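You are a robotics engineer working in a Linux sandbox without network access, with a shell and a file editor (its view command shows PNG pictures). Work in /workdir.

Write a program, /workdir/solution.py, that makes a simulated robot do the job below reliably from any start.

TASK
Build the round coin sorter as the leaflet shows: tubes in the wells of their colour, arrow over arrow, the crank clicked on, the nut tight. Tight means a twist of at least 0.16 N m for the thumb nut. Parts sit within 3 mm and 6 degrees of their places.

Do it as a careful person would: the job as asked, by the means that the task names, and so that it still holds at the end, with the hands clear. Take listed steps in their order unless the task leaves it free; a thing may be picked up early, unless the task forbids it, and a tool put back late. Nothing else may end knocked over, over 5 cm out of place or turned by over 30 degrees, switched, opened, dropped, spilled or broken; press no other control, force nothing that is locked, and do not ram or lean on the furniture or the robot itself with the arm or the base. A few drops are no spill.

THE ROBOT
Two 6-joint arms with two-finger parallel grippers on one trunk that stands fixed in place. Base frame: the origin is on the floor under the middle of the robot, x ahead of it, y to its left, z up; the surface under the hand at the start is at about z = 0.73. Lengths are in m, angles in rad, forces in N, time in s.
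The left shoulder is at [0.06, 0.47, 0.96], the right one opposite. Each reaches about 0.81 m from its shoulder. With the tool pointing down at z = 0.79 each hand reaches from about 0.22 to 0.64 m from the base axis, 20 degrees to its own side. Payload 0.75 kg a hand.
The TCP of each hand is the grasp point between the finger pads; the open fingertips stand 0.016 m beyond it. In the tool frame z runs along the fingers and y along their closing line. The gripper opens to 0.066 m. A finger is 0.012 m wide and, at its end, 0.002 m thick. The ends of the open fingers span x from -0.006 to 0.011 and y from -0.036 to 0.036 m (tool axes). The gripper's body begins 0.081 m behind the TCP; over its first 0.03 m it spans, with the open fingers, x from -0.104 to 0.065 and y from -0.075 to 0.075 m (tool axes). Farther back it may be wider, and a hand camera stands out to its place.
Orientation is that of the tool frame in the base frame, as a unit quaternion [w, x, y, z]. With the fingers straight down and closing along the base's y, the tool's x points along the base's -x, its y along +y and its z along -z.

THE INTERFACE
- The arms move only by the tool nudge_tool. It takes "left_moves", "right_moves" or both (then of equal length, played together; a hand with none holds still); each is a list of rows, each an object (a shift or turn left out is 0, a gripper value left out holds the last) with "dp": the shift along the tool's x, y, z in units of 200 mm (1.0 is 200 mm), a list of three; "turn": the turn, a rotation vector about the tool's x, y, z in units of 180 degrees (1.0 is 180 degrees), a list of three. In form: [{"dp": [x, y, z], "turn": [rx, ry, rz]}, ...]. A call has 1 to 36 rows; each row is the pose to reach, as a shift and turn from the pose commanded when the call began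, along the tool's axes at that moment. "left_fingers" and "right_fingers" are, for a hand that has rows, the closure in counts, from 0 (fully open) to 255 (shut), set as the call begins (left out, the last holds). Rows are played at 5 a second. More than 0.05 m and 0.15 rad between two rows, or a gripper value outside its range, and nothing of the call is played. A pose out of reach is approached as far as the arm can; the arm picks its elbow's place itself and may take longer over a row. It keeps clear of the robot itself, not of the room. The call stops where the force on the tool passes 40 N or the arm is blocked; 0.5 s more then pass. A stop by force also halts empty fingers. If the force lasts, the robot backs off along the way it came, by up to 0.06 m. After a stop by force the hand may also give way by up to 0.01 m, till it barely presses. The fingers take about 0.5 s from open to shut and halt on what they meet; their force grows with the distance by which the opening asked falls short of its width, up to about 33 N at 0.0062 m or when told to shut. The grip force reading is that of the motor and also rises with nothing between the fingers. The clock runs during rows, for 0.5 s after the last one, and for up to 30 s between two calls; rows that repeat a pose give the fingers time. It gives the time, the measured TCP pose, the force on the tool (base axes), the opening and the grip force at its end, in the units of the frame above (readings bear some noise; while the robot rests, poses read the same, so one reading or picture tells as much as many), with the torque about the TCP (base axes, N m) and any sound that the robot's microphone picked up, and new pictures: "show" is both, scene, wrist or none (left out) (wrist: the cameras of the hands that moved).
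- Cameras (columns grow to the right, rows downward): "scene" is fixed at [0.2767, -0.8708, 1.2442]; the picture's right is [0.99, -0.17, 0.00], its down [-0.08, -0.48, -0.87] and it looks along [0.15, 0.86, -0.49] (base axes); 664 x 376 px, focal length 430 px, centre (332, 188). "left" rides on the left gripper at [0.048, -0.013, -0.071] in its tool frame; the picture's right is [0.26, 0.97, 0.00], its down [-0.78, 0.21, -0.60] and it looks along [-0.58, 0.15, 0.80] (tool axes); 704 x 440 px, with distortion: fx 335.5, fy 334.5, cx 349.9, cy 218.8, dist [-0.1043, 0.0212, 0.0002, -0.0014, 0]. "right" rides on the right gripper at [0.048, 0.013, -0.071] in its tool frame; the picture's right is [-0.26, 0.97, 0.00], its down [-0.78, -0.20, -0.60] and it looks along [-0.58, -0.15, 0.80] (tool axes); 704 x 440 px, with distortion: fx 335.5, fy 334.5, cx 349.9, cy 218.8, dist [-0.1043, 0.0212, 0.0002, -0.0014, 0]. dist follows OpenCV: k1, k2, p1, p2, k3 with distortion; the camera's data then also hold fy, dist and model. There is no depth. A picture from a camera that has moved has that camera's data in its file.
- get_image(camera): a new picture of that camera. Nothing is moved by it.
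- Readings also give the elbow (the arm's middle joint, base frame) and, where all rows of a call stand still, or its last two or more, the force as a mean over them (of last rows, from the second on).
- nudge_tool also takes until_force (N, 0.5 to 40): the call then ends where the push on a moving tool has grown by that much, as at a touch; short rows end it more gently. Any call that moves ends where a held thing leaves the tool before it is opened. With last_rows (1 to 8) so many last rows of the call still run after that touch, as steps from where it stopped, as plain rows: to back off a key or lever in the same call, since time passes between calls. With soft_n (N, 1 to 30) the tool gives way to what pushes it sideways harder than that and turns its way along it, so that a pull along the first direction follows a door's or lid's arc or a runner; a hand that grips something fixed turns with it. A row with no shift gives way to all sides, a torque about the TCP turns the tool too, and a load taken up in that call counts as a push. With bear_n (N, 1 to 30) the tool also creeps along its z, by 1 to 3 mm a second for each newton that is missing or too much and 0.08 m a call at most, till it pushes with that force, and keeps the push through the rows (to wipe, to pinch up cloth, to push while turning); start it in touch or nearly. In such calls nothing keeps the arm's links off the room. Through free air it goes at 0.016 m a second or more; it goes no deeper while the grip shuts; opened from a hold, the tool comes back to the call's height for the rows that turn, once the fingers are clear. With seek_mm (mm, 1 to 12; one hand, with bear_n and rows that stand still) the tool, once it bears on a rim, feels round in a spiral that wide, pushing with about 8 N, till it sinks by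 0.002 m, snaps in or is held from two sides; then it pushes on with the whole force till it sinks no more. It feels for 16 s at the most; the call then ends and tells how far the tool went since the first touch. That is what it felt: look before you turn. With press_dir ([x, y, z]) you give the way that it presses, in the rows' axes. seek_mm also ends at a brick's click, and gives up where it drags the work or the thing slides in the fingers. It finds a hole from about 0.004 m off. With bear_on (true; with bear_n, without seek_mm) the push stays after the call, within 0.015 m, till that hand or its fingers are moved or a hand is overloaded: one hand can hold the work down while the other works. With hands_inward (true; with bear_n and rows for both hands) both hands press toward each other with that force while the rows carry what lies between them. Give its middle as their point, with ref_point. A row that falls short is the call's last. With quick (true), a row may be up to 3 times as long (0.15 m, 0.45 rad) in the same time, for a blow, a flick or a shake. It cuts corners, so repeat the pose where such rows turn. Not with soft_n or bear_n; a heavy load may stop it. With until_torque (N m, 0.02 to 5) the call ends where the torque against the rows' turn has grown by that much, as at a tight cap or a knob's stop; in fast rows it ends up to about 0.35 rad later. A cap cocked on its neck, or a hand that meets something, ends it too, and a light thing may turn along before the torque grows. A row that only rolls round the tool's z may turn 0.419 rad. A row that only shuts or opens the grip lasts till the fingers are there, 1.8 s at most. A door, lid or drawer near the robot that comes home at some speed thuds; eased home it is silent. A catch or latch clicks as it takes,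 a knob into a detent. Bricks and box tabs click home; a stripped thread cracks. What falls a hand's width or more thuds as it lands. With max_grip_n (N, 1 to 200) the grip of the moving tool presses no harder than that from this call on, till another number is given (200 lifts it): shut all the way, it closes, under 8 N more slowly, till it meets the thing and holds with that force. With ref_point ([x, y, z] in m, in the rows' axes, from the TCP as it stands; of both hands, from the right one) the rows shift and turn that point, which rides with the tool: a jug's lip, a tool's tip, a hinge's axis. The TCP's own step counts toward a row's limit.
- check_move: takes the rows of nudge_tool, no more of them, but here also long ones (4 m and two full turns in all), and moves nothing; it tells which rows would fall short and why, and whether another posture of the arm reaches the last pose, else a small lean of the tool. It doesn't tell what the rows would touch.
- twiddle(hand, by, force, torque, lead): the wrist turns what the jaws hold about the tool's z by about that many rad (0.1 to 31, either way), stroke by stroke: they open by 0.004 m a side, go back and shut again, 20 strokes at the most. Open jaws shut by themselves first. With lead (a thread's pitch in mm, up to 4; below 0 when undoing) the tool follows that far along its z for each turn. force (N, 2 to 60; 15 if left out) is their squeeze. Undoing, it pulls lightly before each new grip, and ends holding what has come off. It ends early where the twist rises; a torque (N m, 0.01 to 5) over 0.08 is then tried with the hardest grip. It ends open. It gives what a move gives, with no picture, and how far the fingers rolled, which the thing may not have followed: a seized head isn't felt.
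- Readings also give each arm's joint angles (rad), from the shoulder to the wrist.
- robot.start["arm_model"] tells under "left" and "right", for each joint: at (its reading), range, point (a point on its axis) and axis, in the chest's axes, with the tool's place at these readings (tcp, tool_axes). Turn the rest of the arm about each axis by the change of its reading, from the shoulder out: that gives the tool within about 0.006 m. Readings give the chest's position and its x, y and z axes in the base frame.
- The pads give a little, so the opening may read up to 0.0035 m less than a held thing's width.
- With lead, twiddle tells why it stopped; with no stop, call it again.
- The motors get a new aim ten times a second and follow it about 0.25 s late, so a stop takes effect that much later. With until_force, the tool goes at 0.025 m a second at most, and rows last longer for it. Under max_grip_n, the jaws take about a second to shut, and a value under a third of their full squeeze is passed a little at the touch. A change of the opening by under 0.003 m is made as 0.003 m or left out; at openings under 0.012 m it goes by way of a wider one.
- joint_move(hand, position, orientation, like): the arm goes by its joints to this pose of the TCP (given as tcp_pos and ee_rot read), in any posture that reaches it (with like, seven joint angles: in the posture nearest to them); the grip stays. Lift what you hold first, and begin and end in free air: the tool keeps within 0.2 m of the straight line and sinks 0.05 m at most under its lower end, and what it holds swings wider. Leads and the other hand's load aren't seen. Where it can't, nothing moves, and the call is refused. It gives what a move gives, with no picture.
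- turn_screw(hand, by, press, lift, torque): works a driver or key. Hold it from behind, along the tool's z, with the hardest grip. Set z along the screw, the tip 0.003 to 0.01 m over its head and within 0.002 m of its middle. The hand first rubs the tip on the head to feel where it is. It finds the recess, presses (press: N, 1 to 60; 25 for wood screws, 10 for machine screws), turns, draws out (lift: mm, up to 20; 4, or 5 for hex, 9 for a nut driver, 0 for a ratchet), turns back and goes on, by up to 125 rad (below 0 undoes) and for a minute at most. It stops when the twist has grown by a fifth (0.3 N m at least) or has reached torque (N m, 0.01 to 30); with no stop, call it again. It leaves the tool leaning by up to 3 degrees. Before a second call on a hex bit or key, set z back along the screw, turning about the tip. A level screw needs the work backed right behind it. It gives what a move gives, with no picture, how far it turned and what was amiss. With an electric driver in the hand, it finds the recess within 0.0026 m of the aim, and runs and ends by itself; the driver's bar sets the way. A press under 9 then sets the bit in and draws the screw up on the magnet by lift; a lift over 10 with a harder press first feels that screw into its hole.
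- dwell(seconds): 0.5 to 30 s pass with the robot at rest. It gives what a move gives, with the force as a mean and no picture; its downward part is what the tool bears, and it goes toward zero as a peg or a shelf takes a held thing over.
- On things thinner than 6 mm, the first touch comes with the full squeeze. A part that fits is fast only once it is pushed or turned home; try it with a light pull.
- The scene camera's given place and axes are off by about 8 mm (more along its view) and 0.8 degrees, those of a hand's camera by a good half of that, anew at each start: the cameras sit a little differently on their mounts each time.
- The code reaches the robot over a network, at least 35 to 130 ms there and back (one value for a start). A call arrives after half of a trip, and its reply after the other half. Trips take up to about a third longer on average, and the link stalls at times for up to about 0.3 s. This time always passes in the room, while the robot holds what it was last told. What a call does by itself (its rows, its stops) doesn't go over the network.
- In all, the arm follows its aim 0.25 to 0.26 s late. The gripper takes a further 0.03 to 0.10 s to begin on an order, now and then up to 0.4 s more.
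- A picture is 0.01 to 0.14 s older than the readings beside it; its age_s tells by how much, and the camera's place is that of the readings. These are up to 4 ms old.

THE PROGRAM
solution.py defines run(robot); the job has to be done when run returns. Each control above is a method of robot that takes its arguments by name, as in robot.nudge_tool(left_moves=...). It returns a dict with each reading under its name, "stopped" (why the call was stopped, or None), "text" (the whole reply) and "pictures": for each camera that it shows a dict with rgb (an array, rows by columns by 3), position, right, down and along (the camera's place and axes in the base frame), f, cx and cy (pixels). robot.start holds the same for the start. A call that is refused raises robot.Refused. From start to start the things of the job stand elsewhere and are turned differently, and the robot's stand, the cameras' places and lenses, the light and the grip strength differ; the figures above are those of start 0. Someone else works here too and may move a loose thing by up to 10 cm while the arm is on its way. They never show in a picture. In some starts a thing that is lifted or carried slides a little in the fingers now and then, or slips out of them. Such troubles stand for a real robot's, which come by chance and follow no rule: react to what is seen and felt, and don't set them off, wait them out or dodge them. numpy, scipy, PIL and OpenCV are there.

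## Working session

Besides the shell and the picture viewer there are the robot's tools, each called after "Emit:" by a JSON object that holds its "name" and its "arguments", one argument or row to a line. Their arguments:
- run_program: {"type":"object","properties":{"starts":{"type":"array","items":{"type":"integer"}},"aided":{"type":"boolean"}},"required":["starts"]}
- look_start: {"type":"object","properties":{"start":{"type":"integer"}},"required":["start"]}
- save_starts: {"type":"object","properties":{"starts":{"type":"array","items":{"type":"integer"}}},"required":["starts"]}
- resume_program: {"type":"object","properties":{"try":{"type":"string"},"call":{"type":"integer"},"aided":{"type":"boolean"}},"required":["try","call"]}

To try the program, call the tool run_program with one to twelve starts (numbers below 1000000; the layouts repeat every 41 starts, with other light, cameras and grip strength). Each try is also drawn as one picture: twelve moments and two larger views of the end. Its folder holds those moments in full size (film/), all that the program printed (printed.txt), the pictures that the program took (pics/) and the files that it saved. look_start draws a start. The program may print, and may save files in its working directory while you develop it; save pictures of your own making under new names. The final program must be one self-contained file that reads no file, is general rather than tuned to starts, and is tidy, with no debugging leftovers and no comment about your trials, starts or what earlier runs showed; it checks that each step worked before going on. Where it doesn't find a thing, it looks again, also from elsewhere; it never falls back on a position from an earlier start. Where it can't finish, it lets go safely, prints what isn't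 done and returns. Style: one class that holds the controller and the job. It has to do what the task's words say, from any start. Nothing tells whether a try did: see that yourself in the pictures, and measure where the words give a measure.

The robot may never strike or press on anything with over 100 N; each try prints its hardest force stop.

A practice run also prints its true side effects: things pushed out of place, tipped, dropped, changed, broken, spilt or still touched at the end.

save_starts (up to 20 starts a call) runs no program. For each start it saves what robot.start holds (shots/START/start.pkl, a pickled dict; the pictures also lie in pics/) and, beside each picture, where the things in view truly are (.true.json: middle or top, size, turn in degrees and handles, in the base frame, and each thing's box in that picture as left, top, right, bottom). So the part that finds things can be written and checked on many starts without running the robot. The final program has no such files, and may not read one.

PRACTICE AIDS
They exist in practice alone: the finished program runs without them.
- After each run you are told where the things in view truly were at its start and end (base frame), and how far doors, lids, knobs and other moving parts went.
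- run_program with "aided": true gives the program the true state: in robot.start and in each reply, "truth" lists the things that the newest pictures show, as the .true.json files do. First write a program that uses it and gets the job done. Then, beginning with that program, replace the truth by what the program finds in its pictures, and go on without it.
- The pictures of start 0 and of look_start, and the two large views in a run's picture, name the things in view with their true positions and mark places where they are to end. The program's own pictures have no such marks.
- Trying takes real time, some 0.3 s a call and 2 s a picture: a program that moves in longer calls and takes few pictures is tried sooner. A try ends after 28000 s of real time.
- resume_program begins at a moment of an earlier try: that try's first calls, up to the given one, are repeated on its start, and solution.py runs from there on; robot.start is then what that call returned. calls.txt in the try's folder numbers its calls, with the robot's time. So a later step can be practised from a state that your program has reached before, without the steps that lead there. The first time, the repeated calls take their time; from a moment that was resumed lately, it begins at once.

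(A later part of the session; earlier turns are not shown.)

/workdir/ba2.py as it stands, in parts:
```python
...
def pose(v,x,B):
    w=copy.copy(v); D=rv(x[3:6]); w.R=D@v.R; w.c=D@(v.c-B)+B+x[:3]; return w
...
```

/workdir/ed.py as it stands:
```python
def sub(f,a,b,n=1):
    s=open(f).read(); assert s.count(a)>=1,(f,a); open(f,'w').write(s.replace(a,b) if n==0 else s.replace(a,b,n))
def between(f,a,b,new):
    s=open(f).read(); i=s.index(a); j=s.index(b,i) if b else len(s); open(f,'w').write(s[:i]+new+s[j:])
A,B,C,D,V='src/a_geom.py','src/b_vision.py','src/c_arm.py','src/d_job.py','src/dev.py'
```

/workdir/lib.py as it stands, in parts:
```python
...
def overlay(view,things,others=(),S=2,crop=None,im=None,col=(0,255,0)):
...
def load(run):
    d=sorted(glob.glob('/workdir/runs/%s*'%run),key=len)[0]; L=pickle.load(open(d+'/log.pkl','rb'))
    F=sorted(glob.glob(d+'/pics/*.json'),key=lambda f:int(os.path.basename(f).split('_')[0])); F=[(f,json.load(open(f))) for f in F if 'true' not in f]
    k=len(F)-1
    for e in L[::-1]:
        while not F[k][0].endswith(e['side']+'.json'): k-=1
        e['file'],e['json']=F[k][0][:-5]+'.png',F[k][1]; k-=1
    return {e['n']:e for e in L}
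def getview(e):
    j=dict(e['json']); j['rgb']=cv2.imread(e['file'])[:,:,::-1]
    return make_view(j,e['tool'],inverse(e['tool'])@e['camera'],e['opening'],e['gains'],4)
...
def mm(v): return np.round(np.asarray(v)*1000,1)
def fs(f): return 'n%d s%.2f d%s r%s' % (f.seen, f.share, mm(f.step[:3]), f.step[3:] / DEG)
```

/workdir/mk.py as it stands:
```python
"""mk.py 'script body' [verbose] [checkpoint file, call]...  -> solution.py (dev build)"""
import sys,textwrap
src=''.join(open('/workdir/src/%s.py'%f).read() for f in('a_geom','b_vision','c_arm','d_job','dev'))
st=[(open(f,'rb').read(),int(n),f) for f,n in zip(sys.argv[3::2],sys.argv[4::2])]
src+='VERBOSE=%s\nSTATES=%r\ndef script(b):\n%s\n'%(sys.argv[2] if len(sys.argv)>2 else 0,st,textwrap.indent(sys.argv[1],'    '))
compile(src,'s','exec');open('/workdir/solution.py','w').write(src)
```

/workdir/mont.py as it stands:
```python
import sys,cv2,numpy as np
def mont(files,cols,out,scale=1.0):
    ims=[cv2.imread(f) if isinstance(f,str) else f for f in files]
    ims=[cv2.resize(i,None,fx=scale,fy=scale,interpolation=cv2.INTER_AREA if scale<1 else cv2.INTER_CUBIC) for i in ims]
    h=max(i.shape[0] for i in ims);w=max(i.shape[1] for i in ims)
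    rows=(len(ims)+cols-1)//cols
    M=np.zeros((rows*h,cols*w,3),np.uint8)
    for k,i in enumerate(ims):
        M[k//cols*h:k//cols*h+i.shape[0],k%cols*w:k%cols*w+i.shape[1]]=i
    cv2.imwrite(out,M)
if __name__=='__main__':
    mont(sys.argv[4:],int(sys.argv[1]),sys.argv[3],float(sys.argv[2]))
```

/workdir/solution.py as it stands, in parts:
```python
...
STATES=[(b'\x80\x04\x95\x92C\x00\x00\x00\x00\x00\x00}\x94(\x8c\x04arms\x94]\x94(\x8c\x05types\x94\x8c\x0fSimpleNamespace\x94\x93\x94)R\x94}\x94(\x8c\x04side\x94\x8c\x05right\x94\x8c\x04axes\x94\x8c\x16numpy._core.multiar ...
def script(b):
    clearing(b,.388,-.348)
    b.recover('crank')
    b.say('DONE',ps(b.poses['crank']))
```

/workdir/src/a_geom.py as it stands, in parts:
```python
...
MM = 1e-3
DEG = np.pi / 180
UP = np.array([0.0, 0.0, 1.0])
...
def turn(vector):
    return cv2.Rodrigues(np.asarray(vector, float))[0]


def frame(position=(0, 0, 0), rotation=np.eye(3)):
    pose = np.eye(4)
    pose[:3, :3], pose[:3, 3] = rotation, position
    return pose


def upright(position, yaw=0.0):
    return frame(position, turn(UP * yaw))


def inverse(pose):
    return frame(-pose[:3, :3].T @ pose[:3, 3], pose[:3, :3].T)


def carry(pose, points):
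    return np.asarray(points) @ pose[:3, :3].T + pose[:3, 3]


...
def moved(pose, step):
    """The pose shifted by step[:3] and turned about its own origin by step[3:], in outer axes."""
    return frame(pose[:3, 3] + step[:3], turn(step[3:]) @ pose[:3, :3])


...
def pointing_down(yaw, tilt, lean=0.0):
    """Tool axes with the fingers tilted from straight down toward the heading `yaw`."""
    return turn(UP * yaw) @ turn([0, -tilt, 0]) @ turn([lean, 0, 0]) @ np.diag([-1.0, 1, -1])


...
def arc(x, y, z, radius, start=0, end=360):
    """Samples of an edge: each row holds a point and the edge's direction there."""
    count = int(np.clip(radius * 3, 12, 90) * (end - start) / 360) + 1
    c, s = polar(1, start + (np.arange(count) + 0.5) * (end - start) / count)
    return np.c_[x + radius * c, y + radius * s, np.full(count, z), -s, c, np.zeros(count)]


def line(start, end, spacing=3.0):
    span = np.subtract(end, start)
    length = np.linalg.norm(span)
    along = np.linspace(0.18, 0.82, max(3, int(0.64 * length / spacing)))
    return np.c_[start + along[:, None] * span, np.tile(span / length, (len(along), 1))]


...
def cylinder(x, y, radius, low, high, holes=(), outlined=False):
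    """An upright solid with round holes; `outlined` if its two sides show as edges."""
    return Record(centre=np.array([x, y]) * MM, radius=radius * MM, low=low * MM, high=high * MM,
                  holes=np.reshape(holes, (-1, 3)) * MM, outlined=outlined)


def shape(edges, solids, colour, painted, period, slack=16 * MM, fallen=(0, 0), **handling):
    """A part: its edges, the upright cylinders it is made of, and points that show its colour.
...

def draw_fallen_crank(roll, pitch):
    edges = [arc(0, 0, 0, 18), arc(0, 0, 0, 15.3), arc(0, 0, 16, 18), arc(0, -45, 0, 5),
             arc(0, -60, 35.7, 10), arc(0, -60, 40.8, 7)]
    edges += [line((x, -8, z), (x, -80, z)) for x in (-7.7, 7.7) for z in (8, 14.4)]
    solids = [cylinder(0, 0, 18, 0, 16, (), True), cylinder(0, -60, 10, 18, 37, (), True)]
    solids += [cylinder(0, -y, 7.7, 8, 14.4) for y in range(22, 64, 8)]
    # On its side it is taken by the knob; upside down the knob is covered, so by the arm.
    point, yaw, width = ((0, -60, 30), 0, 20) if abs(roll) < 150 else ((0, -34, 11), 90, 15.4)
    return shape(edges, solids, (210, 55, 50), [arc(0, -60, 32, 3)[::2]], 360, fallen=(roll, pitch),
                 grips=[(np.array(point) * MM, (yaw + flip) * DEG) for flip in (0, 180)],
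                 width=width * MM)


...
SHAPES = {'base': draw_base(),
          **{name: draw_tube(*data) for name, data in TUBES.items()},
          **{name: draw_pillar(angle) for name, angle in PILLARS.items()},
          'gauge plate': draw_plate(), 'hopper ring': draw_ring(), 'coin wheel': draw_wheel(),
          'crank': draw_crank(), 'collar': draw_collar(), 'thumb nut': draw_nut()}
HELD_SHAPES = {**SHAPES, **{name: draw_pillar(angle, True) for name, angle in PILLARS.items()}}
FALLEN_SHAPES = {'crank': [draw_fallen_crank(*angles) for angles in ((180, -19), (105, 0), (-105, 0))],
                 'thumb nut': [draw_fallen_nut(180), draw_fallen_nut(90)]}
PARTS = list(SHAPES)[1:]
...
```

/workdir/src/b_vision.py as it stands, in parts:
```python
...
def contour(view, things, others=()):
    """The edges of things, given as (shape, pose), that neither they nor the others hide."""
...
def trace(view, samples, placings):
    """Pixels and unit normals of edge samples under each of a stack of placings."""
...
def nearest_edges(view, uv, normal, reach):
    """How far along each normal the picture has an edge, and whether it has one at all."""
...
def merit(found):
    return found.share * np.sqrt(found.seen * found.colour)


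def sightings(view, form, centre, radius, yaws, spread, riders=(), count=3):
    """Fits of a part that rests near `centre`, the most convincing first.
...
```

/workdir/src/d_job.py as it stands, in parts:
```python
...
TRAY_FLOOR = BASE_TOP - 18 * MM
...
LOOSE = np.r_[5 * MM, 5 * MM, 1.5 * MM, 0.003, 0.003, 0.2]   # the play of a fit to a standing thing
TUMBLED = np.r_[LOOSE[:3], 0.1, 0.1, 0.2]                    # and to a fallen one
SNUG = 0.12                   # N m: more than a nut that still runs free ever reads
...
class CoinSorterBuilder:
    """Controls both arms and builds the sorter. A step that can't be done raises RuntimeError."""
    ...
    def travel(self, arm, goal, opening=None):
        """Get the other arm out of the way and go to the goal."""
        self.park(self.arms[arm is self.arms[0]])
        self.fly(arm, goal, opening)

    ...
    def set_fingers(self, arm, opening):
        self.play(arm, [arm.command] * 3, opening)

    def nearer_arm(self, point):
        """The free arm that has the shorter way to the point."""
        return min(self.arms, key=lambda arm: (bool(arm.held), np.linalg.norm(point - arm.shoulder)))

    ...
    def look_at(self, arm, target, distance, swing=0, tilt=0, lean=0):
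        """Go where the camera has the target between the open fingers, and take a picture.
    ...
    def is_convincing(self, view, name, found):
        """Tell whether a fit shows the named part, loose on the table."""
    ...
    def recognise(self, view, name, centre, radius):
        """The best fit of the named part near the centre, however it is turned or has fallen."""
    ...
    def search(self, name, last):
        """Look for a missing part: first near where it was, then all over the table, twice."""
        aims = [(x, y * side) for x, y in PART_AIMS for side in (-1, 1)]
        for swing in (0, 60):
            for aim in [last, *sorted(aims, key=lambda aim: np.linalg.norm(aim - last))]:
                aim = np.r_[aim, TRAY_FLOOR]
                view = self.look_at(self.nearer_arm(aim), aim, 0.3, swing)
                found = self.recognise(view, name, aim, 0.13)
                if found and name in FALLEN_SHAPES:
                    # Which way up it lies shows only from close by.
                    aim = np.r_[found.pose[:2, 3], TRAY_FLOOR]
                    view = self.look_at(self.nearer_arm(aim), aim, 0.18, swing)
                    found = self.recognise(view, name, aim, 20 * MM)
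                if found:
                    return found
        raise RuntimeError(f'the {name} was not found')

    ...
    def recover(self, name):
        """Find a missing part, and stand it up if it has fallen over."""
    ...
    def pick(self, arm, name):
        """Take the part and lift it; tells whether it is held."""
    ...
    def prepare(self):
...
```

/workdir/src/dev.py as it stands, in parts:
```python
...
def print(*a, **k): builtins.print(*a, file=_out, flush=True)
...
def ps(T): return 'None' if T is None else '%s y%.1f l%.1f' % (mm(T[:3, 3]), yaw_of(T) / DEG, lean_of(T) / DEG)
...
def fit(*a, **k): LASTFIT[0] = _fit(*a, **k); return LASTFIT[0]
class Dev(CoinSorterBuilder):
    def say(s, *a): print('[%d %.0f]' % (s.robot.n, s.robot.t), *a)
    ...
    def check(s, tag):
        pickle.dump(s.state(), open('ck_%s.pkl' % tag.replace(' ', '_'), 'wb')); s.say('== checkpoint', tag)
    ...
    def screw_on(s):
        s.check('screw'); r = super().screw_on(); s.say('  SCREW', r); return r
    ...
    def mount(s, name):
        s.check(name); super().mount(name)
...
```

Emit:
{"name": "resume_program", "arguments": {
  "try": "046_start140",
  "call": 459
}}

```text
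start 140: the program ran to its end; ended at 1205 s after 145 calls; force stops 0; side effects: none; picture: runs/047_start140/film.png
truly, at the start (base frame, m): round coin sorter base middle [0.407, -0.073, 0.741], turned -89.0 degrees; five pence tube middle [0.35, 0.278, 0.771], turned -90.0 degrees; one penny tube middle [0.27, 0.344, 0.771], turned -90.0 degrees; twenty pence tube middle [0.35, 0.146, 0.771], turned -90.0 degrees; one pound tube middle [0.27, 0.212, 0.771], turned -90.0 degrees; ten pence tube middle [0.35, 0.344, 0.771], turned -90.0 degrees; two pence tube middle [0.27, 0.278, 0.771], turned -90.0 degrees; fifty pence tube middle [0.27, 0.146, 0.771], turned -90.0 degrees; two pound tube middle [0.35, 0.212, 0.771], turned -90.0 degrees; pillar middle [0.455, 0.2, 0.78], turned -90.0 degrees; pillar middle [0.52, 0.2, 0.78], turned -90.0 degrees; pillar middle [0.455, 0.14, 0.78], turned -90.0 degrees; pillar middle [0.52, 0.14, 0.78], turned -90.0 degrees; gauge plate middle [0.474, -0.296, 0.766], turned -90.0 degrees; hopper ring middle [0.301, -0.399, 0.746], turned -90.0 degrees; coin wheel middle [0.49, 0.307, 0.747], turned -90.0 degrees
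truly, at the end (base frame, m): round coin sorter base middle [0.316, 0.0, 0.741], turned -92.0 degrees; five pence tube middle [0.27, -0.019, 0.773], turned -96.0 degrees; one penny tube middle [0.298, -0.048, 0.773], turned -94.0 degrees; twenty pence tube middle [0.337, -0.049, 0.773], turned -105.0 degrees; one pound tube middle [0.367, -0.021, 0.773], turned -94.0 degrees; two pound tube middle [0.271, 0.021, 0.773], turned -94.0 degrees; pillar middle [0.379, -0.064, 0.784], turned -90.0 degrees; pillar middle [0.255, -0.06, 0.784], turned -91.0 degrees; pillar middle [0.258, 0.064, 0.784], turned -91.0 degrees; gauge plate middle [0.31, 0.001, 0.848], turned -91.0 degrees; hopper ring middle [0.318, 0.0, 0.832], turned -92.0 degrees; coin wheel middle [0.318, 0.0, 0.833], turned -91.0 degrees; collar middle [0.265, -0.257, 0.739], turned -90.0 degrees; crank middle [0.332, -0.356, 0.749], turned 174.0 degrees; thumb nut middle [0.482, -0.436, 0.741], turned -90.0 degrees; hopper tray middle [0.391, -0.346, 0.736], turned -90.0 degrees
FAILED RuntimeError('the crank was not found')
real 561 s built 16
```

```bash
cd /workdir && grep -v "^ \|recognise crank None" runs/047_start140/log.txt | cut -c1-220 | head -50; python3 - <<'E'
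from lib import *
L=load('047'); ns=sorted(L); print(ns)
ims=[cv2.resize(cv2.imread(L[n]['file']),None,fx=.7,fy=.7) for n in ns[1:7]]
cv2.imwrite('v/m.png',np.vstack([np.hstack(ims[i:i+3]) for i in (0,3)]))
E
```

```text
resumed runs/046_start140/ck_crank.pkl
[463 842]   recognise crank ('fallen 161', 'n219 s0.63 d[ 0.3 -0.5  0.1] r[0.4 3.4 0.1]', '[ 397.8 -332.   755.4] y22.7 l159.1', array([-158.5,  -20.7,  176.8])) 2.6 s
[465 848]   recognise crank ('fallen 161', 'n197 s0.68 d[ 1.7 -0.4  0.8] r[-0.6  1.9  2.5]', '[ 399.  -331.3  756.1] y25.0 l160.6', array([-155.7,  -19.3,  177.9])) 0.5 s
[465 848]   PLAN TURN fallen 161 [ 399.  -331.3  756.1] y25.0 l160.6 -> ('[ 388.  -348.   757.7] y126.6 l112.5', 'tilts 21 60') 0.2 s
[469 859]    settle 2 [ 0.7 -0.1 -0.6] [ 0.4 -0.6  0.1]
[471 862]    lower (0.015,) [1.2 0.9 0.6] [ 0.6 -0.5 -0. ] off [-1.8 -0.6 -1.8 -2.3 -0.5 -1.6] [1.1, 2.7, 4.4] 0.027
[475 866]    settle 4 [ 0.2  0.7 -1.4] [ 0.5 -0.1  0.2]
[476 868]   grasp fallen 161 True 14.9 15.4
[478 877]    settle 0 [-1.  -2.   0.5] [-0.2  0.1 -0.4]
[483 883]    lower (0.008,) [0.9 0.9 0.8] [ 0.2 -0.   0.2] off [  0.3   5.9  -8.1  -3.4  -2.9 -15.4] [-7.2, -5.6, 14.5] 0.0148
[488 898]   recognise crank ('fallen 105', 'n245 s0.62 d[-1.1  0.9  0.9] r[-11.1  -6.1   1.5]', '[ 370.9 -321.1  756.4] y44.9 l93.1', array([-80.5,   4.4,  93.1])) 3.0 s
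[490 903]   recognise crank ('fallen 105', 'n239 s0.68 d[ 2.8 -3.7 -2. ] r[-15.5   4.1  -6.1]', '[ 373.2 -322.3  753.5] y-176.9 l90.6', array([-82. ,  -7.1,  90.6])) 0.7 s
[490 903]   PLAN TURN fallen 105 [ 373.2 -322.3  753.5] y-176.9 l90.6 -> ('[ 388.  -348.   737.3] y-89.8 l7.3', 'tilts 47 46') 0.3 s
[492 912]    settle 0 [ 0.  -0.9 -1. ] [-0.2 -0.  -0. ]
[494 915]    lower (0.015,) [-3.1  1.   0.7] [0.3 0.2 0.2] off [ 2.1 -0.5 -4.   7.6 -3.5 -9.9] [-5.5, -1.2, 6.1] 0.0318
[496 917]    settle 2 [ 0.5 -0.4 -2.7] [-0.3 -0.7 -0.2]
[497 918]   grasp fallen 105 False 0.0 20.0
[501 927]   recognise crank ('fallen 105', 'n210 s0.72 d[-5.2  0.4 -2.1] r[-17.8 -15.2  -0.7]', '[ 352.1 -337.8  753.4] y-9.4 l89.0', array([-95.8,  17.2,  88.9])) 2.5 s
Traceback (most recent call last):
RuntimeError: the crank was not found
[604 1205] == checkpoint end
[463, 465, 488, 490, 501, 503, 505, 507, 509, 511, 513, 515, 517, 519, 521, 523, 525, 527, 530, 532, 534, 536, 538, 540, 542, 544, 546, 548, 550, 552, 555, 557, 559, 561, 563, 565, 567, 569, 571, 573, 575, 577, 579, 582, 584, 586, 588, 590, 592, 594, 596, 598, 600, 602, 604]
```

View /workdir/v/m.png

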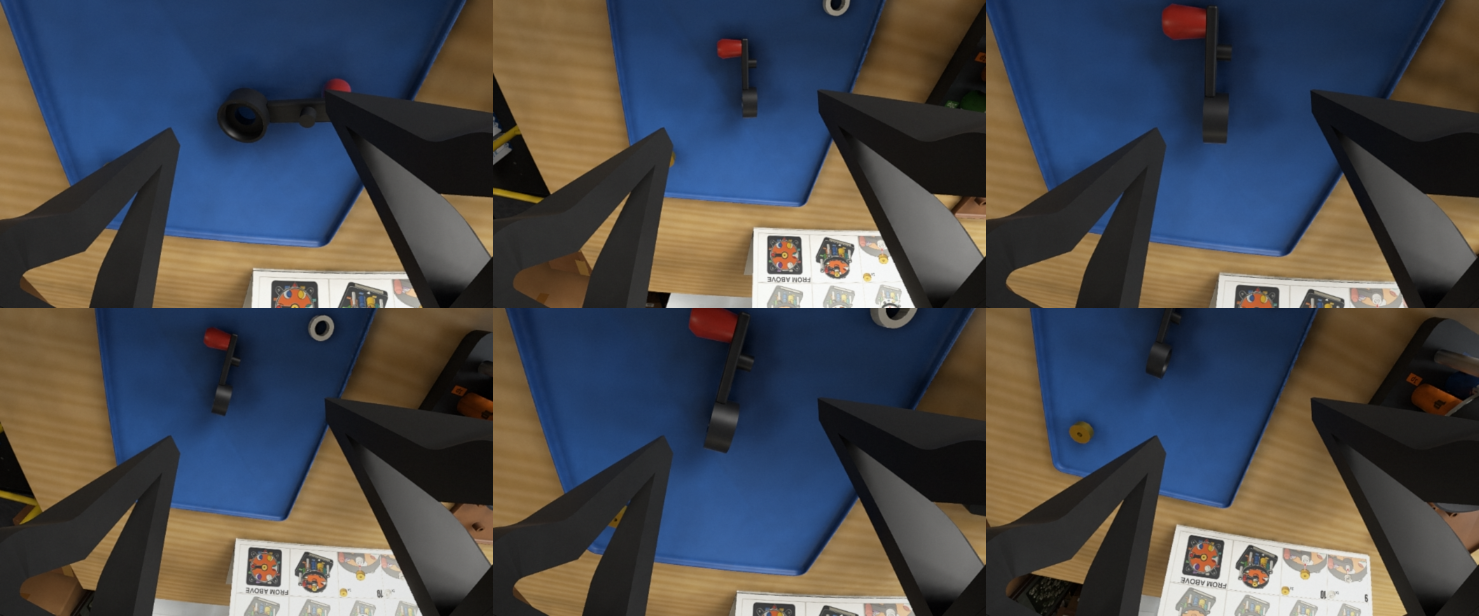

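```bash
cd /workdir && cat > t42.py <<'E'
from lib import *
L=load('047'); ns=[n for n in sorted(L) if n>=501]
def model():
    edges=[arc(0,0,0,18),arc(0,0,0,15.3),arc(0,0,16,18),arc(0,-45,0,5),arc(0,-60,35.7,10),arc(0,-60,40.8,7)]
    edges+=[line((x,-8,z),(x,-80,z)) for x in(-7.7,7.7) for z in(8,14.4)]
    solids=[cylinder(0,0,18,0,16,(),True),cylinder(0,-60,10,18,37,(),True),cylinder(0,-45,5,0,8,(),True)]+[cylinder(0,-y,7.7,8,14.4) for y in range(22,64,8)]
    return shape(edges,solids,(210,55,50),[arc(0,-60,32,3)[::2]],360)
F=model()
P=frame((.3521,-.3378,.752),Rotation.from_euler('ZXY',(-95.8,0,90),degrees=True).as_matrix())
V={n:getview(L[n]) for n in ns if L[n]['side']=='right'}
V={n:v for n,v in V.items() if fit(v,[(F,P)],np.ones(6)*1e-4,reaches=(2,)).whole>.9}
print(list(V))
for reach in (8,6,4,3,2,2,2):
    A=[];b=[]
    for v in V.values():
        S=contour(v,[(F,P)]); pr=[moved(P,1e-5*e)@inverse(P) for e in np.eye(7,6,-1)]
        uv,nr=trace(v,S,np.array(pr)); off,ok=nearest_edges(v,uv[0],nr[0],reach)
        A.append((((uv[1:]-uv[0])*nr[0]).sum(2).T/1e-5)[ok]); b.append(off[ok])
    A=np.vstack(A);b=np.concatenate(b); st=np.zeros(6)
    for _ in range(8):
        w=1/(1+((b-A@st)/max(.6,reach/3))**2); st=np.linalg.lstsq(A*w[:,None],b*w,rcond=None)[0]
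    P=moved(P,st)
print(mm(P[:3,3]),Rotation.from_matrix(P[:3,:3]).as_euler('ZXY',degrees=True))
ims=[]
for n in list(V)[:5]+[503]:
    v=getview(L[n]); f=fit(v,[(F,P)],np.r_[.002,.002,.0005,.003,.003,.01]); print(n,fs(f))
    v.image=255*(v.image/255)**.6
    ims.append(overlay(v,[(F,f.pose)],S=5 if n!=503 else 2.6,crop=240))
cv2.imwrite('v/m.png',np.vstack([np.hstack(ims[:3]),np.hstack(ims[3:])]))
E
python3 t42.py
```

```text
[501, 507, 555, 559, 565, 571]
[ 353.  -338.   753.4] [-96.08   6.93  89.22]
501 n212 s0.66 d[-1.   0.2  0. ] r[-0.06 -0.01  0.25]
507 n198 s0.50 d[ 0.1 -0.6 -0.4] r[ 0.17 -0.01 -0.78]
555 n192 s0.57 d[ 0.3  0.6 -0.5] r[ 0.03 -0.05 -0.36]
559 n190 s0.58 d[ 0.   0.1 -0.6] r[ 0.03 -0.05 -0.18]
565 n193 s0.62 d[ 0.8  3.4 -0.3] r[ 0.01 -0.21  0.19]
503 n179 s0.46 d[ 0.3 -0.3 -0.2] r[ 0.29 -0.04  0.42]
```

View /workdir/v/m.png

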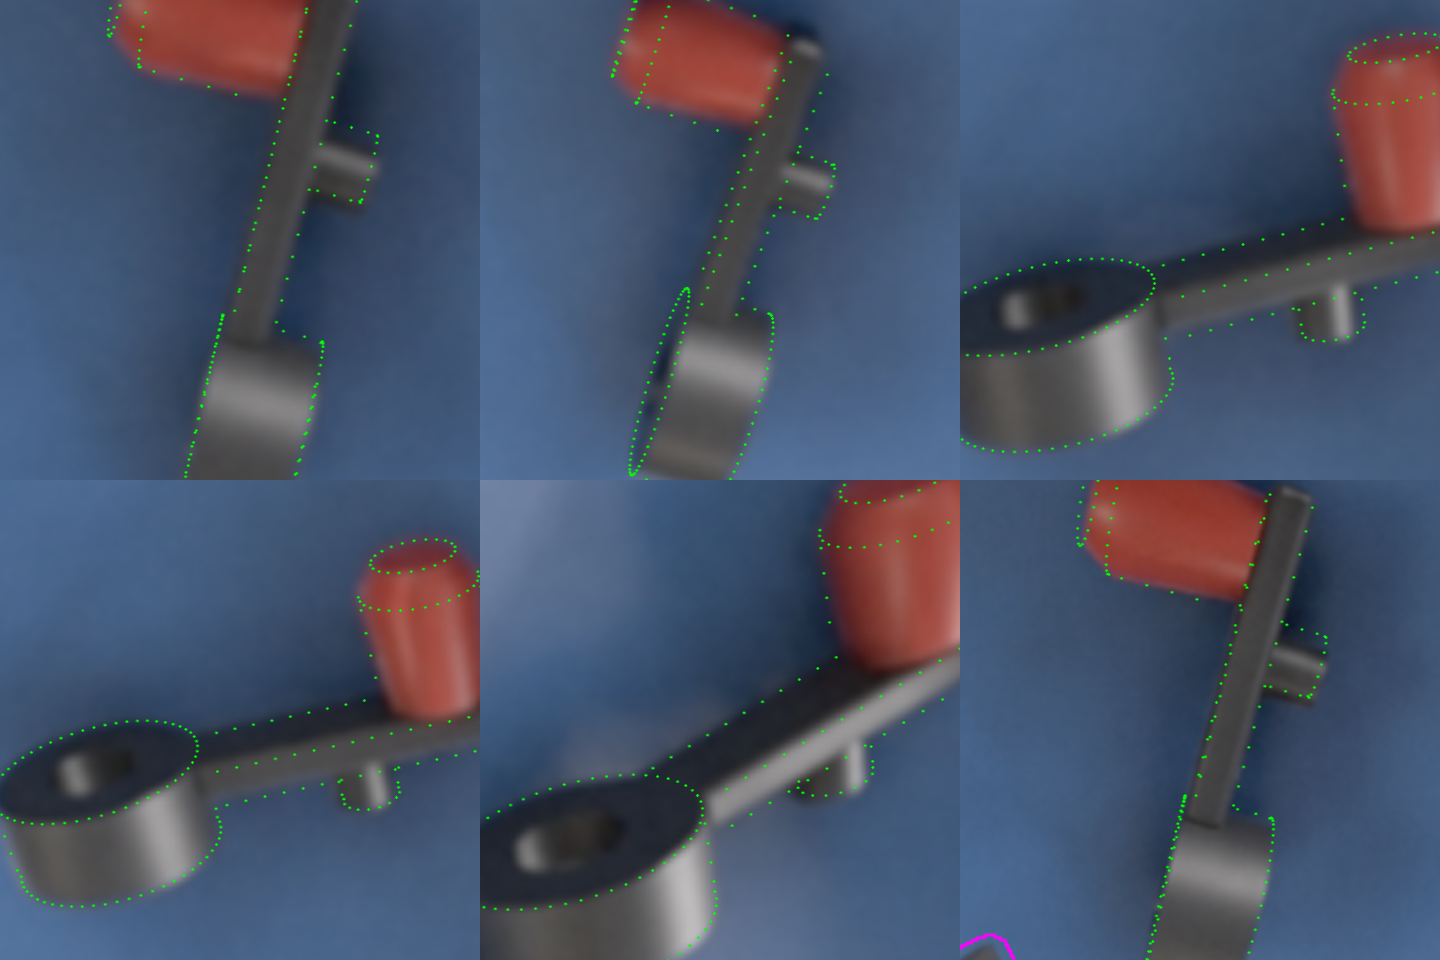

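```bash
cd /workdir && python3 - <<'E'
from ed import *
between(A,"def draw_fallen_crank","    # On its side",'''def draw_fallen_crank(roll, pitch):
    edges = [arc(0, 0, 0, 18), arc(0, 0, 0, 15.3), arc(0, 0, 16, 18), arc(0, -43.7, 0, 4.5),
             arc(0, -60, 35.7, 10), arc(0, -60, 40.8, 7)]
    edges += [line((x, -8, z), (x, -80, z)) for x in (-7.7, 7.7) for z in (10, 14.8)]
    solids = [cylinder(0, 0, 18, 0, 16, (), True), cylinder(0, -43.7, 4.5, 0, 10, (), True),
              cylinder(0, -60, 8.6, 15, 26, (), True), cylinder(0, -60, 9.7, 26, 37, (), True)]
    solids += [cylinder(0, -y, 7.7, 10, 14.8) for y in range(22, 64, 8)]
''')
sub(A,"((0, -34, 11), 90, 15.4)","((0, -34, 14), 90, 15.4)")
sub(A,"((180, -19), (105, 0), (-105, 0))","((180, -19), (90, 7), (-90, 7))")
sub(D,"np.r_[LOOSE[:3], 0.1, 0.1, 0.2]                    #","np.r_[LOOSE[:3], 0.02, 0.02, 0.2]                  #")
sub(D,'''                    aim = np.r_[found.pose[:2, 3], TRAY_FLOOR]
                    view = self.look_at(self.nearer_arm(aim), aim, 0.18, swing)
                    found = self.recognise(view, name, aim, 20 * MM)
''','''                    middle = carry(found.pose, found.form.edges[:, :3].mean(0))
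                    view = self.look_at(self.nearer_arm(middle), middle, 0.19, swing)
                    found = self.recognise(view, name, np.r_[found.pose[:2, 3], TRAY_FLOOR], 21 * MM)
''')
E
cat > t43.py <<'E'
from lib import *
exec(open('src/d_job.py').read())
L=load(sys.argv[1]); name=sys.argv[2]; c=np.r_[eval(sys.argv[3]),.734]
b=CoinSorterBuilder.__new__(CoinSorterBuilder)
for n in map(int,sys.argv[4:]):
    v=getview(L[n]); b.poses={k:p for k,p in L[n]['poses'].items() if k!=name}; o=[]
    for i,form in enumerate([SHAPES[name],*FALLEN_SHAPES[name]]):
        yaws=np.arange(-0.5,0.5,7.5*DEG/max(form.period,1))*form.period
        F=sightings(v,form,c,.06,yaws,TUMBLED if i else LOOSE,count=6)
        if F: f=F[0]; o.append('%.1f n%d s%.2f c%.2f dz%.1f %s'%(merit(f),f.seen,f.share,f.colour,f.step[2]/MM,'Y' if b.is_convincing(v,name,f) else 'n'))
        else: o.append('-')
    print(n,*o,sep=' | ')
E
python3 t43.py 047 crank "(.37,-.33)" 463 465 488 490 501 503 505 507 555 559 565 571; python3 t43.py 046_start140 crank "(.37,-.23)" 452;  python3 t43.py 045_start98 "thumb nut" "(.54,-.28)" 545 547;  python3 t43.py 047 "thumb nut" "(.48,-.43)" 463 505 509
```

```text
463 | 2.5 n174 s0.21 c0.78 dz-1.4 n | 9.9 n229 s0.72 c0.83 dz0.5 Y | 3.5 n191 s0.27 c0.86 dz-0.5 n | 2.6 n157 s0.22 c0.86 dz-0.0 n
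465 | 2.8 n166 s0.25 c0.76 dz1.5 n | 0.3 n153 s0.04 c0.51 dz0.1 n | 1.6 n182 s0.20 c0.36 dz1.2 n | 0.6 n207 s0.09 c0.27 dz0.7 n
488 | 3.3 n197 s0.26 c0.81 dz-0.5 n | 3.3 n240 s0.27 c0.62 dz-1.1 n | 8.2 n213 s0.62 c0.83 dz0.9 n | 2.6 n199 s0.21 c0.81 dz0.4 n
490 | 2.0 n180 s0.17 c0.76 dz-0.6 n | 2.4 n230 s0.22 c0.50 dz-1.5 n | 11.0 n250 s0.79 c0.78 dz1.0 Y | 2.6 n183 s0.22 c0.76 dz-1.2 n
501 | 3.1 n197 s0.26 c0.68 dz2.6 n | 2.5 n235 s0.19 c0.70 dz-0.9 n | 8.8 n215 s0.72 c0.70 dz-0.9 Y | 2.2 n198 s0.19 c0.72 dz1.5 n
503 | 1.9 n172 s0.18 c0.64 dz0.6 n | 1.9 n236 s0.18 c0.50 dz-1.5 n | 7.4 n185 s0.68 c0.65 dz0.9 Y | 1.7 n185 s0.15 c0.67 dz1.6 n
505 | - | - | - | -
507 | 2.9 n187 s0.25 c0.73 dz-0.8 n | 3.1 n238 s0.23 c0.76 dz-1.3 n | 7.4 n197 s0.63 c0.71 dz-0.6 Y | 2.4 n216 s0.19 c0.68 dz0.5 n
555 | 2.5 n186 s0.22 c0.73 dz0.1 n | 4.4 n222 s0.34 c0.75 dz2.1 n | 9.0 n196 s0.74 c0.76 dz0.2 Y | 2.1 n240 s0.17 c0.69 dz-0.3 n
559 | 3.3 n188 s0.28 c0.72 dz-2.5 n | 4.1 n229 s0.31 c0.77 dz0.2 n | 9.1 n195 s0.75 c0.76 dz-0.4 Y | 2.3 n244 s0.18 c0.64 dz0.3 n
565 | 3.2 n187 s0.27 c0.74 dz-1.7 n | 4.1 n226 s0.32 c0.72 dz1.3 n | 8.8 n197 s0.75 c0.70 dz1.7 Y | 3.2 n239 s0.25 c0.70 dz-1.1 n
571 | 2.4 n178 s0.22 c0.65 dz0.1 n | 3.8 n231 s0.30 c0.67 dz4.2 n | 7.9 n189 s0.73 c0.62 dz1.9 Y | 3.5 n234 s0.29 c0.62 dz0.9 n
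452 | 9.1 n160 s0.77 c0.88 dz0.9 Y | 4.1 n194 s0.31 c0.90 dz3.3 n | 2.4 n207 s0.18 c0.89 dz-1.1 n | 1.6 n164 s0.13 c0.87 dz0.9 n
545 | 7.0 n87 s0.77 c0.94 dz-2.1 Y | 9.1 n132 s0.81 c0.95 dz-0.3 Y | 4.9 n143 s0.57 c0.50 dz-0.6 n
547 | 7.2 n86 s0.84 c0.85 dz-4.8 Y | 8.5 n131 s0.83 c0.80 dz-1.3 Y | 3.5 n124 s0.48 c0.41 dz-1.3 n
463 | 6.1 n87 s0.95 c0.46 dz-0.4 Y | 4.8 n132 s0.58 c0.52 dz0.8 n | 4.5 n134 s0.54 c0.53 dz-3.7 n
505 | 6.4 n87 s0.97 c0.50 dz-0.2 Y | 5.0 n133 s0.59 c0.54 dz0.9 n | 4.5 n94 s0.63 c0.54 dz-1.3 Y
509 | 7.9 n87 s0.98 c0.75 dz0.9 Y | 5.9 n133 s0.58 c0.77 dz2.0 n | 3.7 n134 s0.37 c0.73 dz-0.0 n
```

```bash
cd /workdir && python3 - <<'E'
from ed import *
sub(A,"""             arc(0, -60, 35.7, 10), arc(0, -60, 40.8, 7)]
    edges += [line((x, -8""","""             arc(0, -60, 40.8, 7)]
    edges += [line((x, -8""")
sub(A,"""arc(0, 0, 0, 18), arc(0, 0, 0, 15.3), arc(0, 0, 16, 18), arc(0, -43.7, 0, 4.5),
             arc(0, -60, 40.8, 7)]""","""arc(0, 0, 0, 18), arc(0, 0, 16, 18), arc(0, -43.7, 0, 4.5), arc(0, -60, 40.8, 7)]""")
E
python3 t43.py 047 crank "(.37,-.33)" 463 465 488 490 501 503 507 555 559 565 571;python3 t43.py 046_start140 crank "(.39,-.33)" 461 463 465
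```

```text
463 | 2.5 n174 s0.21 c0.78 dz-1.4 n | 8.9 n164 s0.76 c0.83 dz-0.1 Y | 3.2 n177 s0.26 c0.86 dz-1.0 n | 2.3 n171 s0.23 c0.58 dz0.5 n
465 | 2.8 n166 s0.25 c0.76 dz1.5 n | 2.1 n138 s0.22 c0.67 dz-0.2 n | 2.3 n163 s0.26 c0.47 dz-4.3 n | 1.2 n161 s0.15 c0.38 dz-0.2 n
488 | 3.3 n197 s0.26 c0.81 dz-0.5 n | 3.0 n174 s0.25 c0.84 dz0.6 n | 8.0 n186 s0.64 c0.83 dz0.8 Y | 2.6 n179 s0.21 c0.84 dz-0.6 n
490 | 2.0 n180 s0.17 c0.76 dz-0.6 n | 2.1 n164 s0.21 c0.59 dz1.5 n | 9.5 n185 s0.79 c0.78 dz0.9 Y | 2.2 n166 s0.19 c0.76 dz1.5 n
501 | 3.1 n197 s0.26 c0.68 dz2.6 n | 2.6 n170 s0.25 c0.63 dz0.1 n | 8.6 n186 s0.75 c0.70 dz-1.0 Y | 2.0 n179 s0.18 c0.70 dz-0.8 n
503 | 1.9 n172 s0.18 c0.64 dz0.6 n | 2.1 n174 s0.22 c0.50 dz-0.8 n | 7.6 n173 s0.72 c0.65 dz0.9 Y | 1.4 n165 s0.13 c0.64 dz-0.2 n
507 | 2.9 n187 s0.25 c0.73 dz-0.8 n | 3.4 n180 s0.32 c0.66 dz-0.8 n | 7.8 n179 s0.70 c0.71 dz-0.7 Y | 2.7 n180 s0.27 c0.58 dz-0.7 n
555 | 2.5 n186 s0.22 c0.73 dz0.1 n | 1.7 n157 s0.17 c0.68 dz-0.4 n | 9.1 n178 s0.78 c0.76 dz0.1 Y | 1.6 n176 s0.14 c0.75 dz-1.3 n
559 | 3.3 n188 s0.28 c0.72 dz-2.5 n | 2.5 n163 s0.23 c0.75 dz-0.3 n | 9.4 n177 s0.81 c0.76 dz-0.5 Y | 1.8 n177 s0.17 c0.67 dz-0.4 n
565 | 3.2 n187 s0.27 c0.74 dz-1.7 n | 2.3 n157 s0.22 c0.71 dz0.8 n | 9.1 n178 s0.81 c0.70 dz1.8 Y | 2.6 n170 s0.25 c0.66 dz-1.2 n
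571 | 2.4 n178 s0.22 c0.65 dz0.1 n | 3.9 n166 s0.37 c0.68 dz3.5 n | 7.9 n167 s0.78 c0.62 dz1.7 Y | 2.9 n167 s0.26 c0.71 dz-1.5 n
461 | 3.1 n144 s0.30 c0.73 dz-0.8 n | 8.7 n154 s0.76 c0.84 dz-0.6 Y | 3.6 n161 s0.30 c0.86 dz2.5 n | 2.5 n171 s0.23 c0.66 dz-0.8 n
463 | 2.5 n188 s0.23 c0.62 dz0.2 n | 6.2 n158 s0.75 c0.43 dz-1.3 Y | 2.9 n178 s0.26 c0.68 dz-2.1 n | 2.3 n177 s0.19 c0.83 dz-0.4 n
465 | 2.6 n181 s0.23 c0.73 dz-0.5 n | 8.7 n168 s0.74 c0.82 dz-0.9 Y | 3.3 n169 s0.28 c0.82 dz1.1 n | 1.9 n172 s0.16 c0.82 dz0.9 n
```

```bash
cd /workdir && python3 mk.py "clearing(b,.388,-.348)
b.recover('crank')
b.say('DONE',ps(b.poses['crank']))" 1 runs/046_start140/ck_crank.pkl 459
cat > t44.sh <<'E'
grep -v "^ \|recognise .* None\|settle" $(ls -d runs/$1*)/log.txt | cut -c1-210 | head -${2:-40}
E
```

```text
(no output)
```

Emit:
{"name": "resume_program", "arguments": {
  "try": "046_start140",
  "call": 459
}}

```text
start 140: the program ran to its end; ended at 947 s after 48 calls; force stops 0; side effects: none; picture: runs/048_start140/film.png
truly, at the start (base frame, m): round coin sorter base middle [0.407, -0.073, 0.741], turned -89.0 degrees; five pence tube middle [0.35, 0.278, 0.771], turned -90.0 degrees; one penny tube middle [0.27, 0.344, 0.771], turned -90.0 degrees; twenty pence tube middle [0.35, 0.146, 0.771], turned -90.0 degrees; one pound tube middle [0.27, 0.212, 0.771], turned -90.0 degrees; ten pence tube middle [0.35, 0.344, 0.771], turned -90.0 degrees; two pence tube middle [0.27, 0.278, 0.771], turned -90.0 degrees; fifty pence tube middle [0.27, 0.146, 0.771], turned -90.0 degrees; two pound tube middle [0.35, 0.212, 0.771], turned -90.0 degrees; pillar middle [0.455, 0.2, 0.78], turned -90.0 degrees; pillar middle [0.52, 0.2, 0.78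], turned -90.0 degrees; pillar middle [0.455, 0.14, 0.78], turned -90.0 degrees; pillar middle [0.52, 0.14, 0.78], turned -90.0 degrees; gauge plate middle [0.474, -0.296, 0.766], turned -90.0 degrees; hopper ring middle [0.301, -0.399, 0.746], turned -90.0 degrees; coin wheel middle [0.49, 0.307, 0.747], turned -90.0 degrees
truly, at the end (base frame, m): round coin sorter base middle [0.316, 0.0, 0.741], turned -92.0 degrees; five pence tube middle [0.27, -0.019, 0.773], turned -96.0 degrees; one penny tube middle [0.298, -0.048, 0.773], turned -94.0 degrees; twenty pence tube middle [0.337, -0.049, 0.773], turned -105.0 degrees; one pound tube middle [0.367, -0.021, 0.773], turned -94.0 degrees; ten pence tube middle [0.368, 0.019, 0.773], turned -91.0 degrees; two pence tube middle [0.34, 0.047, 0.773], turned -91.0 degrees; two pound tube middle [0.271, 0.021, 0.773], turned -94.0 degrees; pillar middle [0.379, -0.064, 0.784], turned -90.0 degrees; pillar middle [0.255, -0.06, 0.784], turned -91.0 degrees; pillar middle [0.383, 0.06, 0.784], turned -95.0 degrees; pillar middle [0.258, 0.064, 0.784], turned -91.0 degrees; gauge plate middle [0.31, 0.001, 0.848], turned -91.0 degrees; hopper ring middle [0.318, 0.0, 0.832], turned -92.0 degrees; coin wheel middle [0.318, 0.0, 0.833], turned -91.0 degrees; collar middle [0.265, -0.257, 0.739], turned -90.0 degrees
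real 117 s built 16
```

```bash
cd /workdir && bash t44.sh 048
```

```text
resumed runs/046_start140/ck_crank.pkl
[463 842]   recognise crank ('fallen 161', 'n161 s0.71 d[ 7.1 -3.9 -1.7] r[-0.8  1.5  5.5]', '[ 398.6 -332.3  753.6] y20.5 l161.2', array([-160.1,  -18.7,  178.2])) 2.7 s
[465 848]   recognise crank ('fallen 161', 'n155 s0.81 d[-1.3 -0.5  0.3] r[-0.2  2.9 -1. ]', '[ 398.8 -331.3  755.6] y21.5 l159.9', array([-159.5,  -19.9,  177. ])) 0.6 s
[465 848]   PLAN TURN fallen 161 [ 398.8 -331.3  755.6] y21.5 l159.9 -> ('[ 388.  -348.   757.6] y128.6 l111.6', 'tilts 24 60') 0.2 s
[471 862]    lower (0.015,) [ 0.1 -0.2  0.2] [-0.  0. -0.] off [ 0.7 -1.9 -8.7  1.2  1.5 -4.2] [-4.7, -4.4, 3.8] 0.027
[472 863]   grasp fallen 161 True 14.9 15.4
[477 876]    lower (0.008,) [-1.  -0.6  0.3] [-0.1  0.4 -0.1] off [ 0.2 -4.7 -7.4 -6.4 -3.9 -4.4] [-4.1, -4.8, 9.8] 0.0086
[482 891]   recognise crank ('fallen 90', 'n186 s0.74 d[ 1.5 -0.4  0.4] r[-0.7  0.4  0.8]', '[ 382.5 -340.4  752.4] y-5.5 l89.3', array([-89.2,   6.6,  89.3])) 2.6 s
[484 896]   recognise crank ('fallen 90', 'n185 s0.77 d[-0.4 -0.6  0.6] r[-0.6 -2.   0.3]', '[ 383.6 -341.1  752.5] y-3.4 l89.4', array([-89.6,   9. ,  89.4])) 0.6 s
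[484 896]   PLAN TURN fallen 90 [ 383.6 -341.1  752.5] y-3.4 l89.4 -> ('[ 388.  -348.   742.6] y90.8 l10.5', 'tilts 34 51') 0.2 s
[493 915]    lower (0.015,) [ 0.1  0.3 -0.2] [ 0.6 -0.1 -0.1] off [  2.4  -2.6  -2.8  17.3  -4.9 -16.8] [-6.1, 0.0, 6.3] 0.0317
[494 917]   grasp fallen 90 True 18.1 20.0
[500 934]    lower (0.008,) [-3.8  1.2 -0.2] [ 0.5  1.6 -0.2] off [  1.4   0.   -5.7   4.2  -8.2 -13. ] [-9.5, 0.0, 9.8] 0.0182
[504 942]   recognise crank ('crank', 'n197 s0.79 d[-5.1  4.7  1.2] r[ 0.  -0.2 -5.7]', '[ 378.9 -347.3  735.2] y91.8 l0.2', array([91.8, -0.2, -0. ])) 2.6 s
[506 947]   recognise crank ('crank', 'n192 s0.75 d[ 3.6 -1.6  1.5] r[ 0.  -0.2  1.8]', '[ 379.5 -347.4  735.5] y91.8 l0.2', array([91.8, -0.2, -0. ])) 0.5 s
[506 947] DONE [ 379.5 -347.4  735.5] y91.8 l0.0
[506 947] == checkpoint end
```

```bash
cd /workdir && sed -n 541,544p runs/045_start98/calls.txt; python3 -c "
import pickle,types
s=pickle.load(open('runs/045_start98/ck_gauge_plate.pkl','rb'));print((s['poses']['gauge plate']+s['poses']['hopper ring'])[:2,3]/2)"
python3 mk.py "clearing(b,.45,-.34)
b.recover('thumb nut')
b.say('DONE',ps(b.poses['thumb nut']))
b.mount('thumb nut'); b.screw_on()" 1 runs/045_start98/ck_thumb_nut.pkl 543
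```

```text
541 928.0 s nudge_tool
542 930.3 s nudge_tool
543 931.1 s joint_move
544 934.9 s nudge_tool
[ 0.42218339 -0.17330739]
```

Emit:
{"name": "resume_program", "arguments": {
  "try": "045_start98",
  "call": 543
}}

```text
start 98: the program ran to its end; ended at 1157 s after 100 calls; force stops 0; side effects: none; picture: runs/049_start98/film.png
truly, at the start (base frame, m): round coin sorter base middle [0.457, 0.122, 0.741], turned -87.0 degrees; five pence tube middle [0.4, 0.478, 0.771], turned -90.0 degrees; one penny tube middle [0.32, 0.544, 0.771], turned -90.0 degrees; twenty pence tube middle [0.4, 0.346, 0.771], turned -90.0 degrees; one pound tube middle [0.32, 0.412, 0.771], turned -90.0 degrees; ten pence tube middle [0.4, 0.544, 0.771], turned -90.0 degrees; two pence tube middle [0.32, 0.478, 0.771], turned -90.0 degrees; fifty pence tube middle [0.32, 0.346, 0.771], turned -90.0 degrees; two pound tube middle [0.4, 0.412, 0.771], turned -90.0 degrees; pillar middle [0.505, 0.4, 0.78], turned -90.0 degrees; pillar middle [0.57, 0.4, 0.78], turned -90.0 degrees; pillar middle [0.505, 0.34, 0.78], turned -90.0 degrees; pillar middle [0.57, 0.34, 0.78], turned -90.0 degrees; gauge plate middle [0.507, -0.117, 0.766], turned -88.0 degrees; hopper ring middle [0.336, -0.224, 0.746], turned -88.0 degrees; coin wheel middle [0.54, 0.507, 0.747], turned -90.0 degrees
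truly, at the end (base frame, m): round coin sorter base middle [0.349, 0.081, 0.741], turned -90.0 degrees; five pence tube middle [0.303, 0.062, 0.773], turned -92.0 degrees; one penny tube middle [0.331, 0.033, 0.773], turned -92.0 degrees; twenty pence tube middle [0.371, 0.034, 0.773], turned -91.0 degrees; one pound tube middle [0.399, 0.062, 0.773], turned -91.0 degrees; ten pence tube middle [0.399, 0.101, 0.773], turned -103.0 degrees; two pence tube middle [0.371, 0.13, 0.773], turned -93.0 degrees; fifty pence tube middle [0.331, 0.13, 0.773], turned -92.0 degrees; two pound tube middle [0.303, 0.102, 0.773], turned -91.0 degrees; pillar middle [0.414, 0.019, 0.784], turned -95.0 degrees; pillar middle [0.289, 0.019, 0.784], turned -78.0 degrees; pillar middle [0.414, 0.144, 0.784], turned -86.0 degrees; pillar middle [0.29, 0.144, 0.784], turned -81.0 degrees; gauge plate middle [0.344, 0.082, 0.848], turned -90.0 degrees; hopper ring middle [0.352, 0.082, 0.832], turned -90.0 degrees; coin wheel middle [0.352, 0.082, 0.833], turned -98.0 degrees
real 385 s built 19
```

```bash
cd /workdir && bash t44.sh 049 30; tail -3 runs/049*/log.txt | cut -c1-200
```

```text
resumed runs/045_start98/ck_thumb_nut.pkl
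[547 936]   recognise thumb nut ('fallen 180', 'n132 s0.83 d[ 0.7 -0.7 -0. ] r[  0.   -0.6 -11.3]', '[ 544.9 -277.5  748.5] y-178.8 l179.4', array([  1.2,  -0.1, 179.4])) 2.4 s
[549 941]   recognise thumb nut ('fallen 180', 'n129 s0.84 d[ 0.1  0.3 -0.7] r[-0.   0.1  1.6]', '[ 545.  -277.3  747.8] y178.4 l179.9', array([  -1.6,   -0. , -179.9])) 0.4 s
[549 941]   PLAN TURN fallen 180 [ 545.  -277.3  747.8] y178.4 l179.9 -> ('[ 450. -340.  750.] y3.4 l95.9', 'tilts 36 48') 1.5 s
[557 960]    lower (0.015,) [1.1 0.4 0.9] [ 0.2 -1.2 -0.1] off [  0.1  -1.9  -8.8 -15.6  -1.7  18.6] [0.2, -0.9, 4.4] 0.0391
[559 963]   grasp fallen 180 True 26.9 27.4
[565 981]    lower (0.008,) [0.2 0.  0.6] [ 0.5 -0.1 -0.3] off [  1.4  -3.  -13.9  -1.5   2.4   5.9] [-4.1, -0.6, 2.7] 0.0269
[569 990]   recognise thumb nut ('thumb nut', 'n87 s0.93 d[ 0.9 -0.3 -3.1] r[-0.   0.1  2.7]', '[ 449.9 -353.3  730.9] y15.2 l0.1', array([15.2, -0. ,  0.1])) 2.4 s
[571 994]   recognise thumb nut ('thumb nut', 'n84 s0.95 d[ 1.9  0.3 -4.7] r[-0.   0.   3.8]', '[ 450.3 -353.   729.3] y16.3 l0.1', array([16.3, -0. ,  0. ])) 0.5 s
[571 994] DONE [ 450.3 -353.   729.3] y16.3 l0.0
[571 994] == checkpoint thumb nut
[571 994]   plan thumb nut right yaw 45 tilt 20 stretch 0.361 0.565
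[573 1000]   plan thumb nut right yaw 45 tilt 20 stretch 0.361 0.565
[576 1004]    lower (0.015,) [-0.   0.7 -1.1] [ 0.1  0.2 -0.1] off [  1.1  -3.8 -11.8  -8.2   1.2   5.7] [-11.5, -2.0, 4.7] 0.0391
[577 1006]   grasp thumb nut True 26.9 27.4
[580 1014]   grip n60 s0.93 d[-0.6  0.2 -0.2] r[ 0.   0.2 -0.2]
[580 1014]   sorter n446 s0.80 d[-0.5 -0.3 -1. ] r[-0.1  0.   0.1] 
[582 1017]    lower (0.004,) [-0.7 -0.2  1. ] [-0.7  0.6  0. ] off [  1.7 -14.4   2.3  -0.4  -7.6   2.3] [-3.2, -5.9, 1.0] 0.0269
[585 1020]    lower (0.005,) [-0.9  0.7  0.9] [-0.5  0.5  0.2] off [ 1.  -4.3 -1.9 -1.   0.1  4.9] [3.9, 9.6, 8.7] 0.0269
[586 1020]   grip n60 s0.98 d[-0.2  0.   0.2] r[-0.3 -0.6 -0.5]
[586 1020]   sorter n421 s0.67 d[-0.5 -0.7  1.2] r[0.4 0.  0.1] 
[590 1026]   sorter n899 s0.75 d[-0.2  0.1  0.7] r[ 0.5 -0.2 -0. ] 
[590 1026] INSPECT thumb nut True [0.1 0.7 0.7] [ 0.4 -0.1  0.1] real 807
[590 1026] == checkpoint screw
[593 1034]   sorter n925 s0.72 d[-0.6  0.  -1.3] r[ 0.3 -0.2 -0.1] 
[595 1038]    roll -2.80 q6 -2.795 True [ 0.   1.1 41.3] T -0.09 [-0.4, 1.4, 1.7] 43.5
[597 1041]    grip_nut left True 24.8
[598 1050]    roll 2.40 q6 2.397 True [1.3 1.9 9.3] T 0.0 [-0.1, 0.3, 6.0] 24.5
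[600 1054]    roll -2.80 q6 -2.798 True [1.1 1.3 7.9] T -0.01 [2.5, -3.7, 3.2] 43.5
[602 1057]    grip_nut left True 26.2
[640 1153]    roll -1.10 q6 -1.129 True [ 0.2 -0.4 15.1] T 0.33 [2.9, -4.7, 1.3] 26.2
[643 1157]   SCREW True
[643 1157] == checkpoint end
```

```bash
cd /workdir && cat > x4.py <<'E'
if not STATES:
    b.prepare()
    for name in PARTS[:PARTS.index('crank')]: b.mount(name)
rng = np.random.default_rng(int(b.poses['crank'][0,3]*1e6))
for k in range(9):
    name = ('crank','thumb nut','crank','thumb nut','collar','crank','thumb nut','crank','thumb nut')[k]
    if name not in b.poses: continue
    arm = b.nearer_arm(b.poses[name][:3,3])
    try:
        if not any(b.pick(arm, name) for _ in range(3)): continue
        spot = np.r_[b.clearing + rng.uniform(-.04,.04,2), TRAY_FLOOR+rng.uniform(.11,.14)]
        goal = frame(spot, pointing_down(rng.uniform(75,105)*DEG, rng.uniform(35,68)*DEG) @ turn(UP*(np.pi/2+rng.uniform(-.9,.9))))
        b.travel(arm, goal); arm.held=None; b.set_fingers(arm, .064)
        b.poses[name]=upright(spot); b.check('drop%d'%k); b.recover(name); b.say('DONE', k, name, ps(b.poses[name]))
    except RuntimeError as e: b.say('GAVE UP', k, name, e)
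for name in PARTS[PARTS.index('crank'):]: b.mount(name)
b.say('FINISHED', b.screw_on())
E
python3 mk.py "$(cat x4.py)" 1
```

```text
(no output)
```

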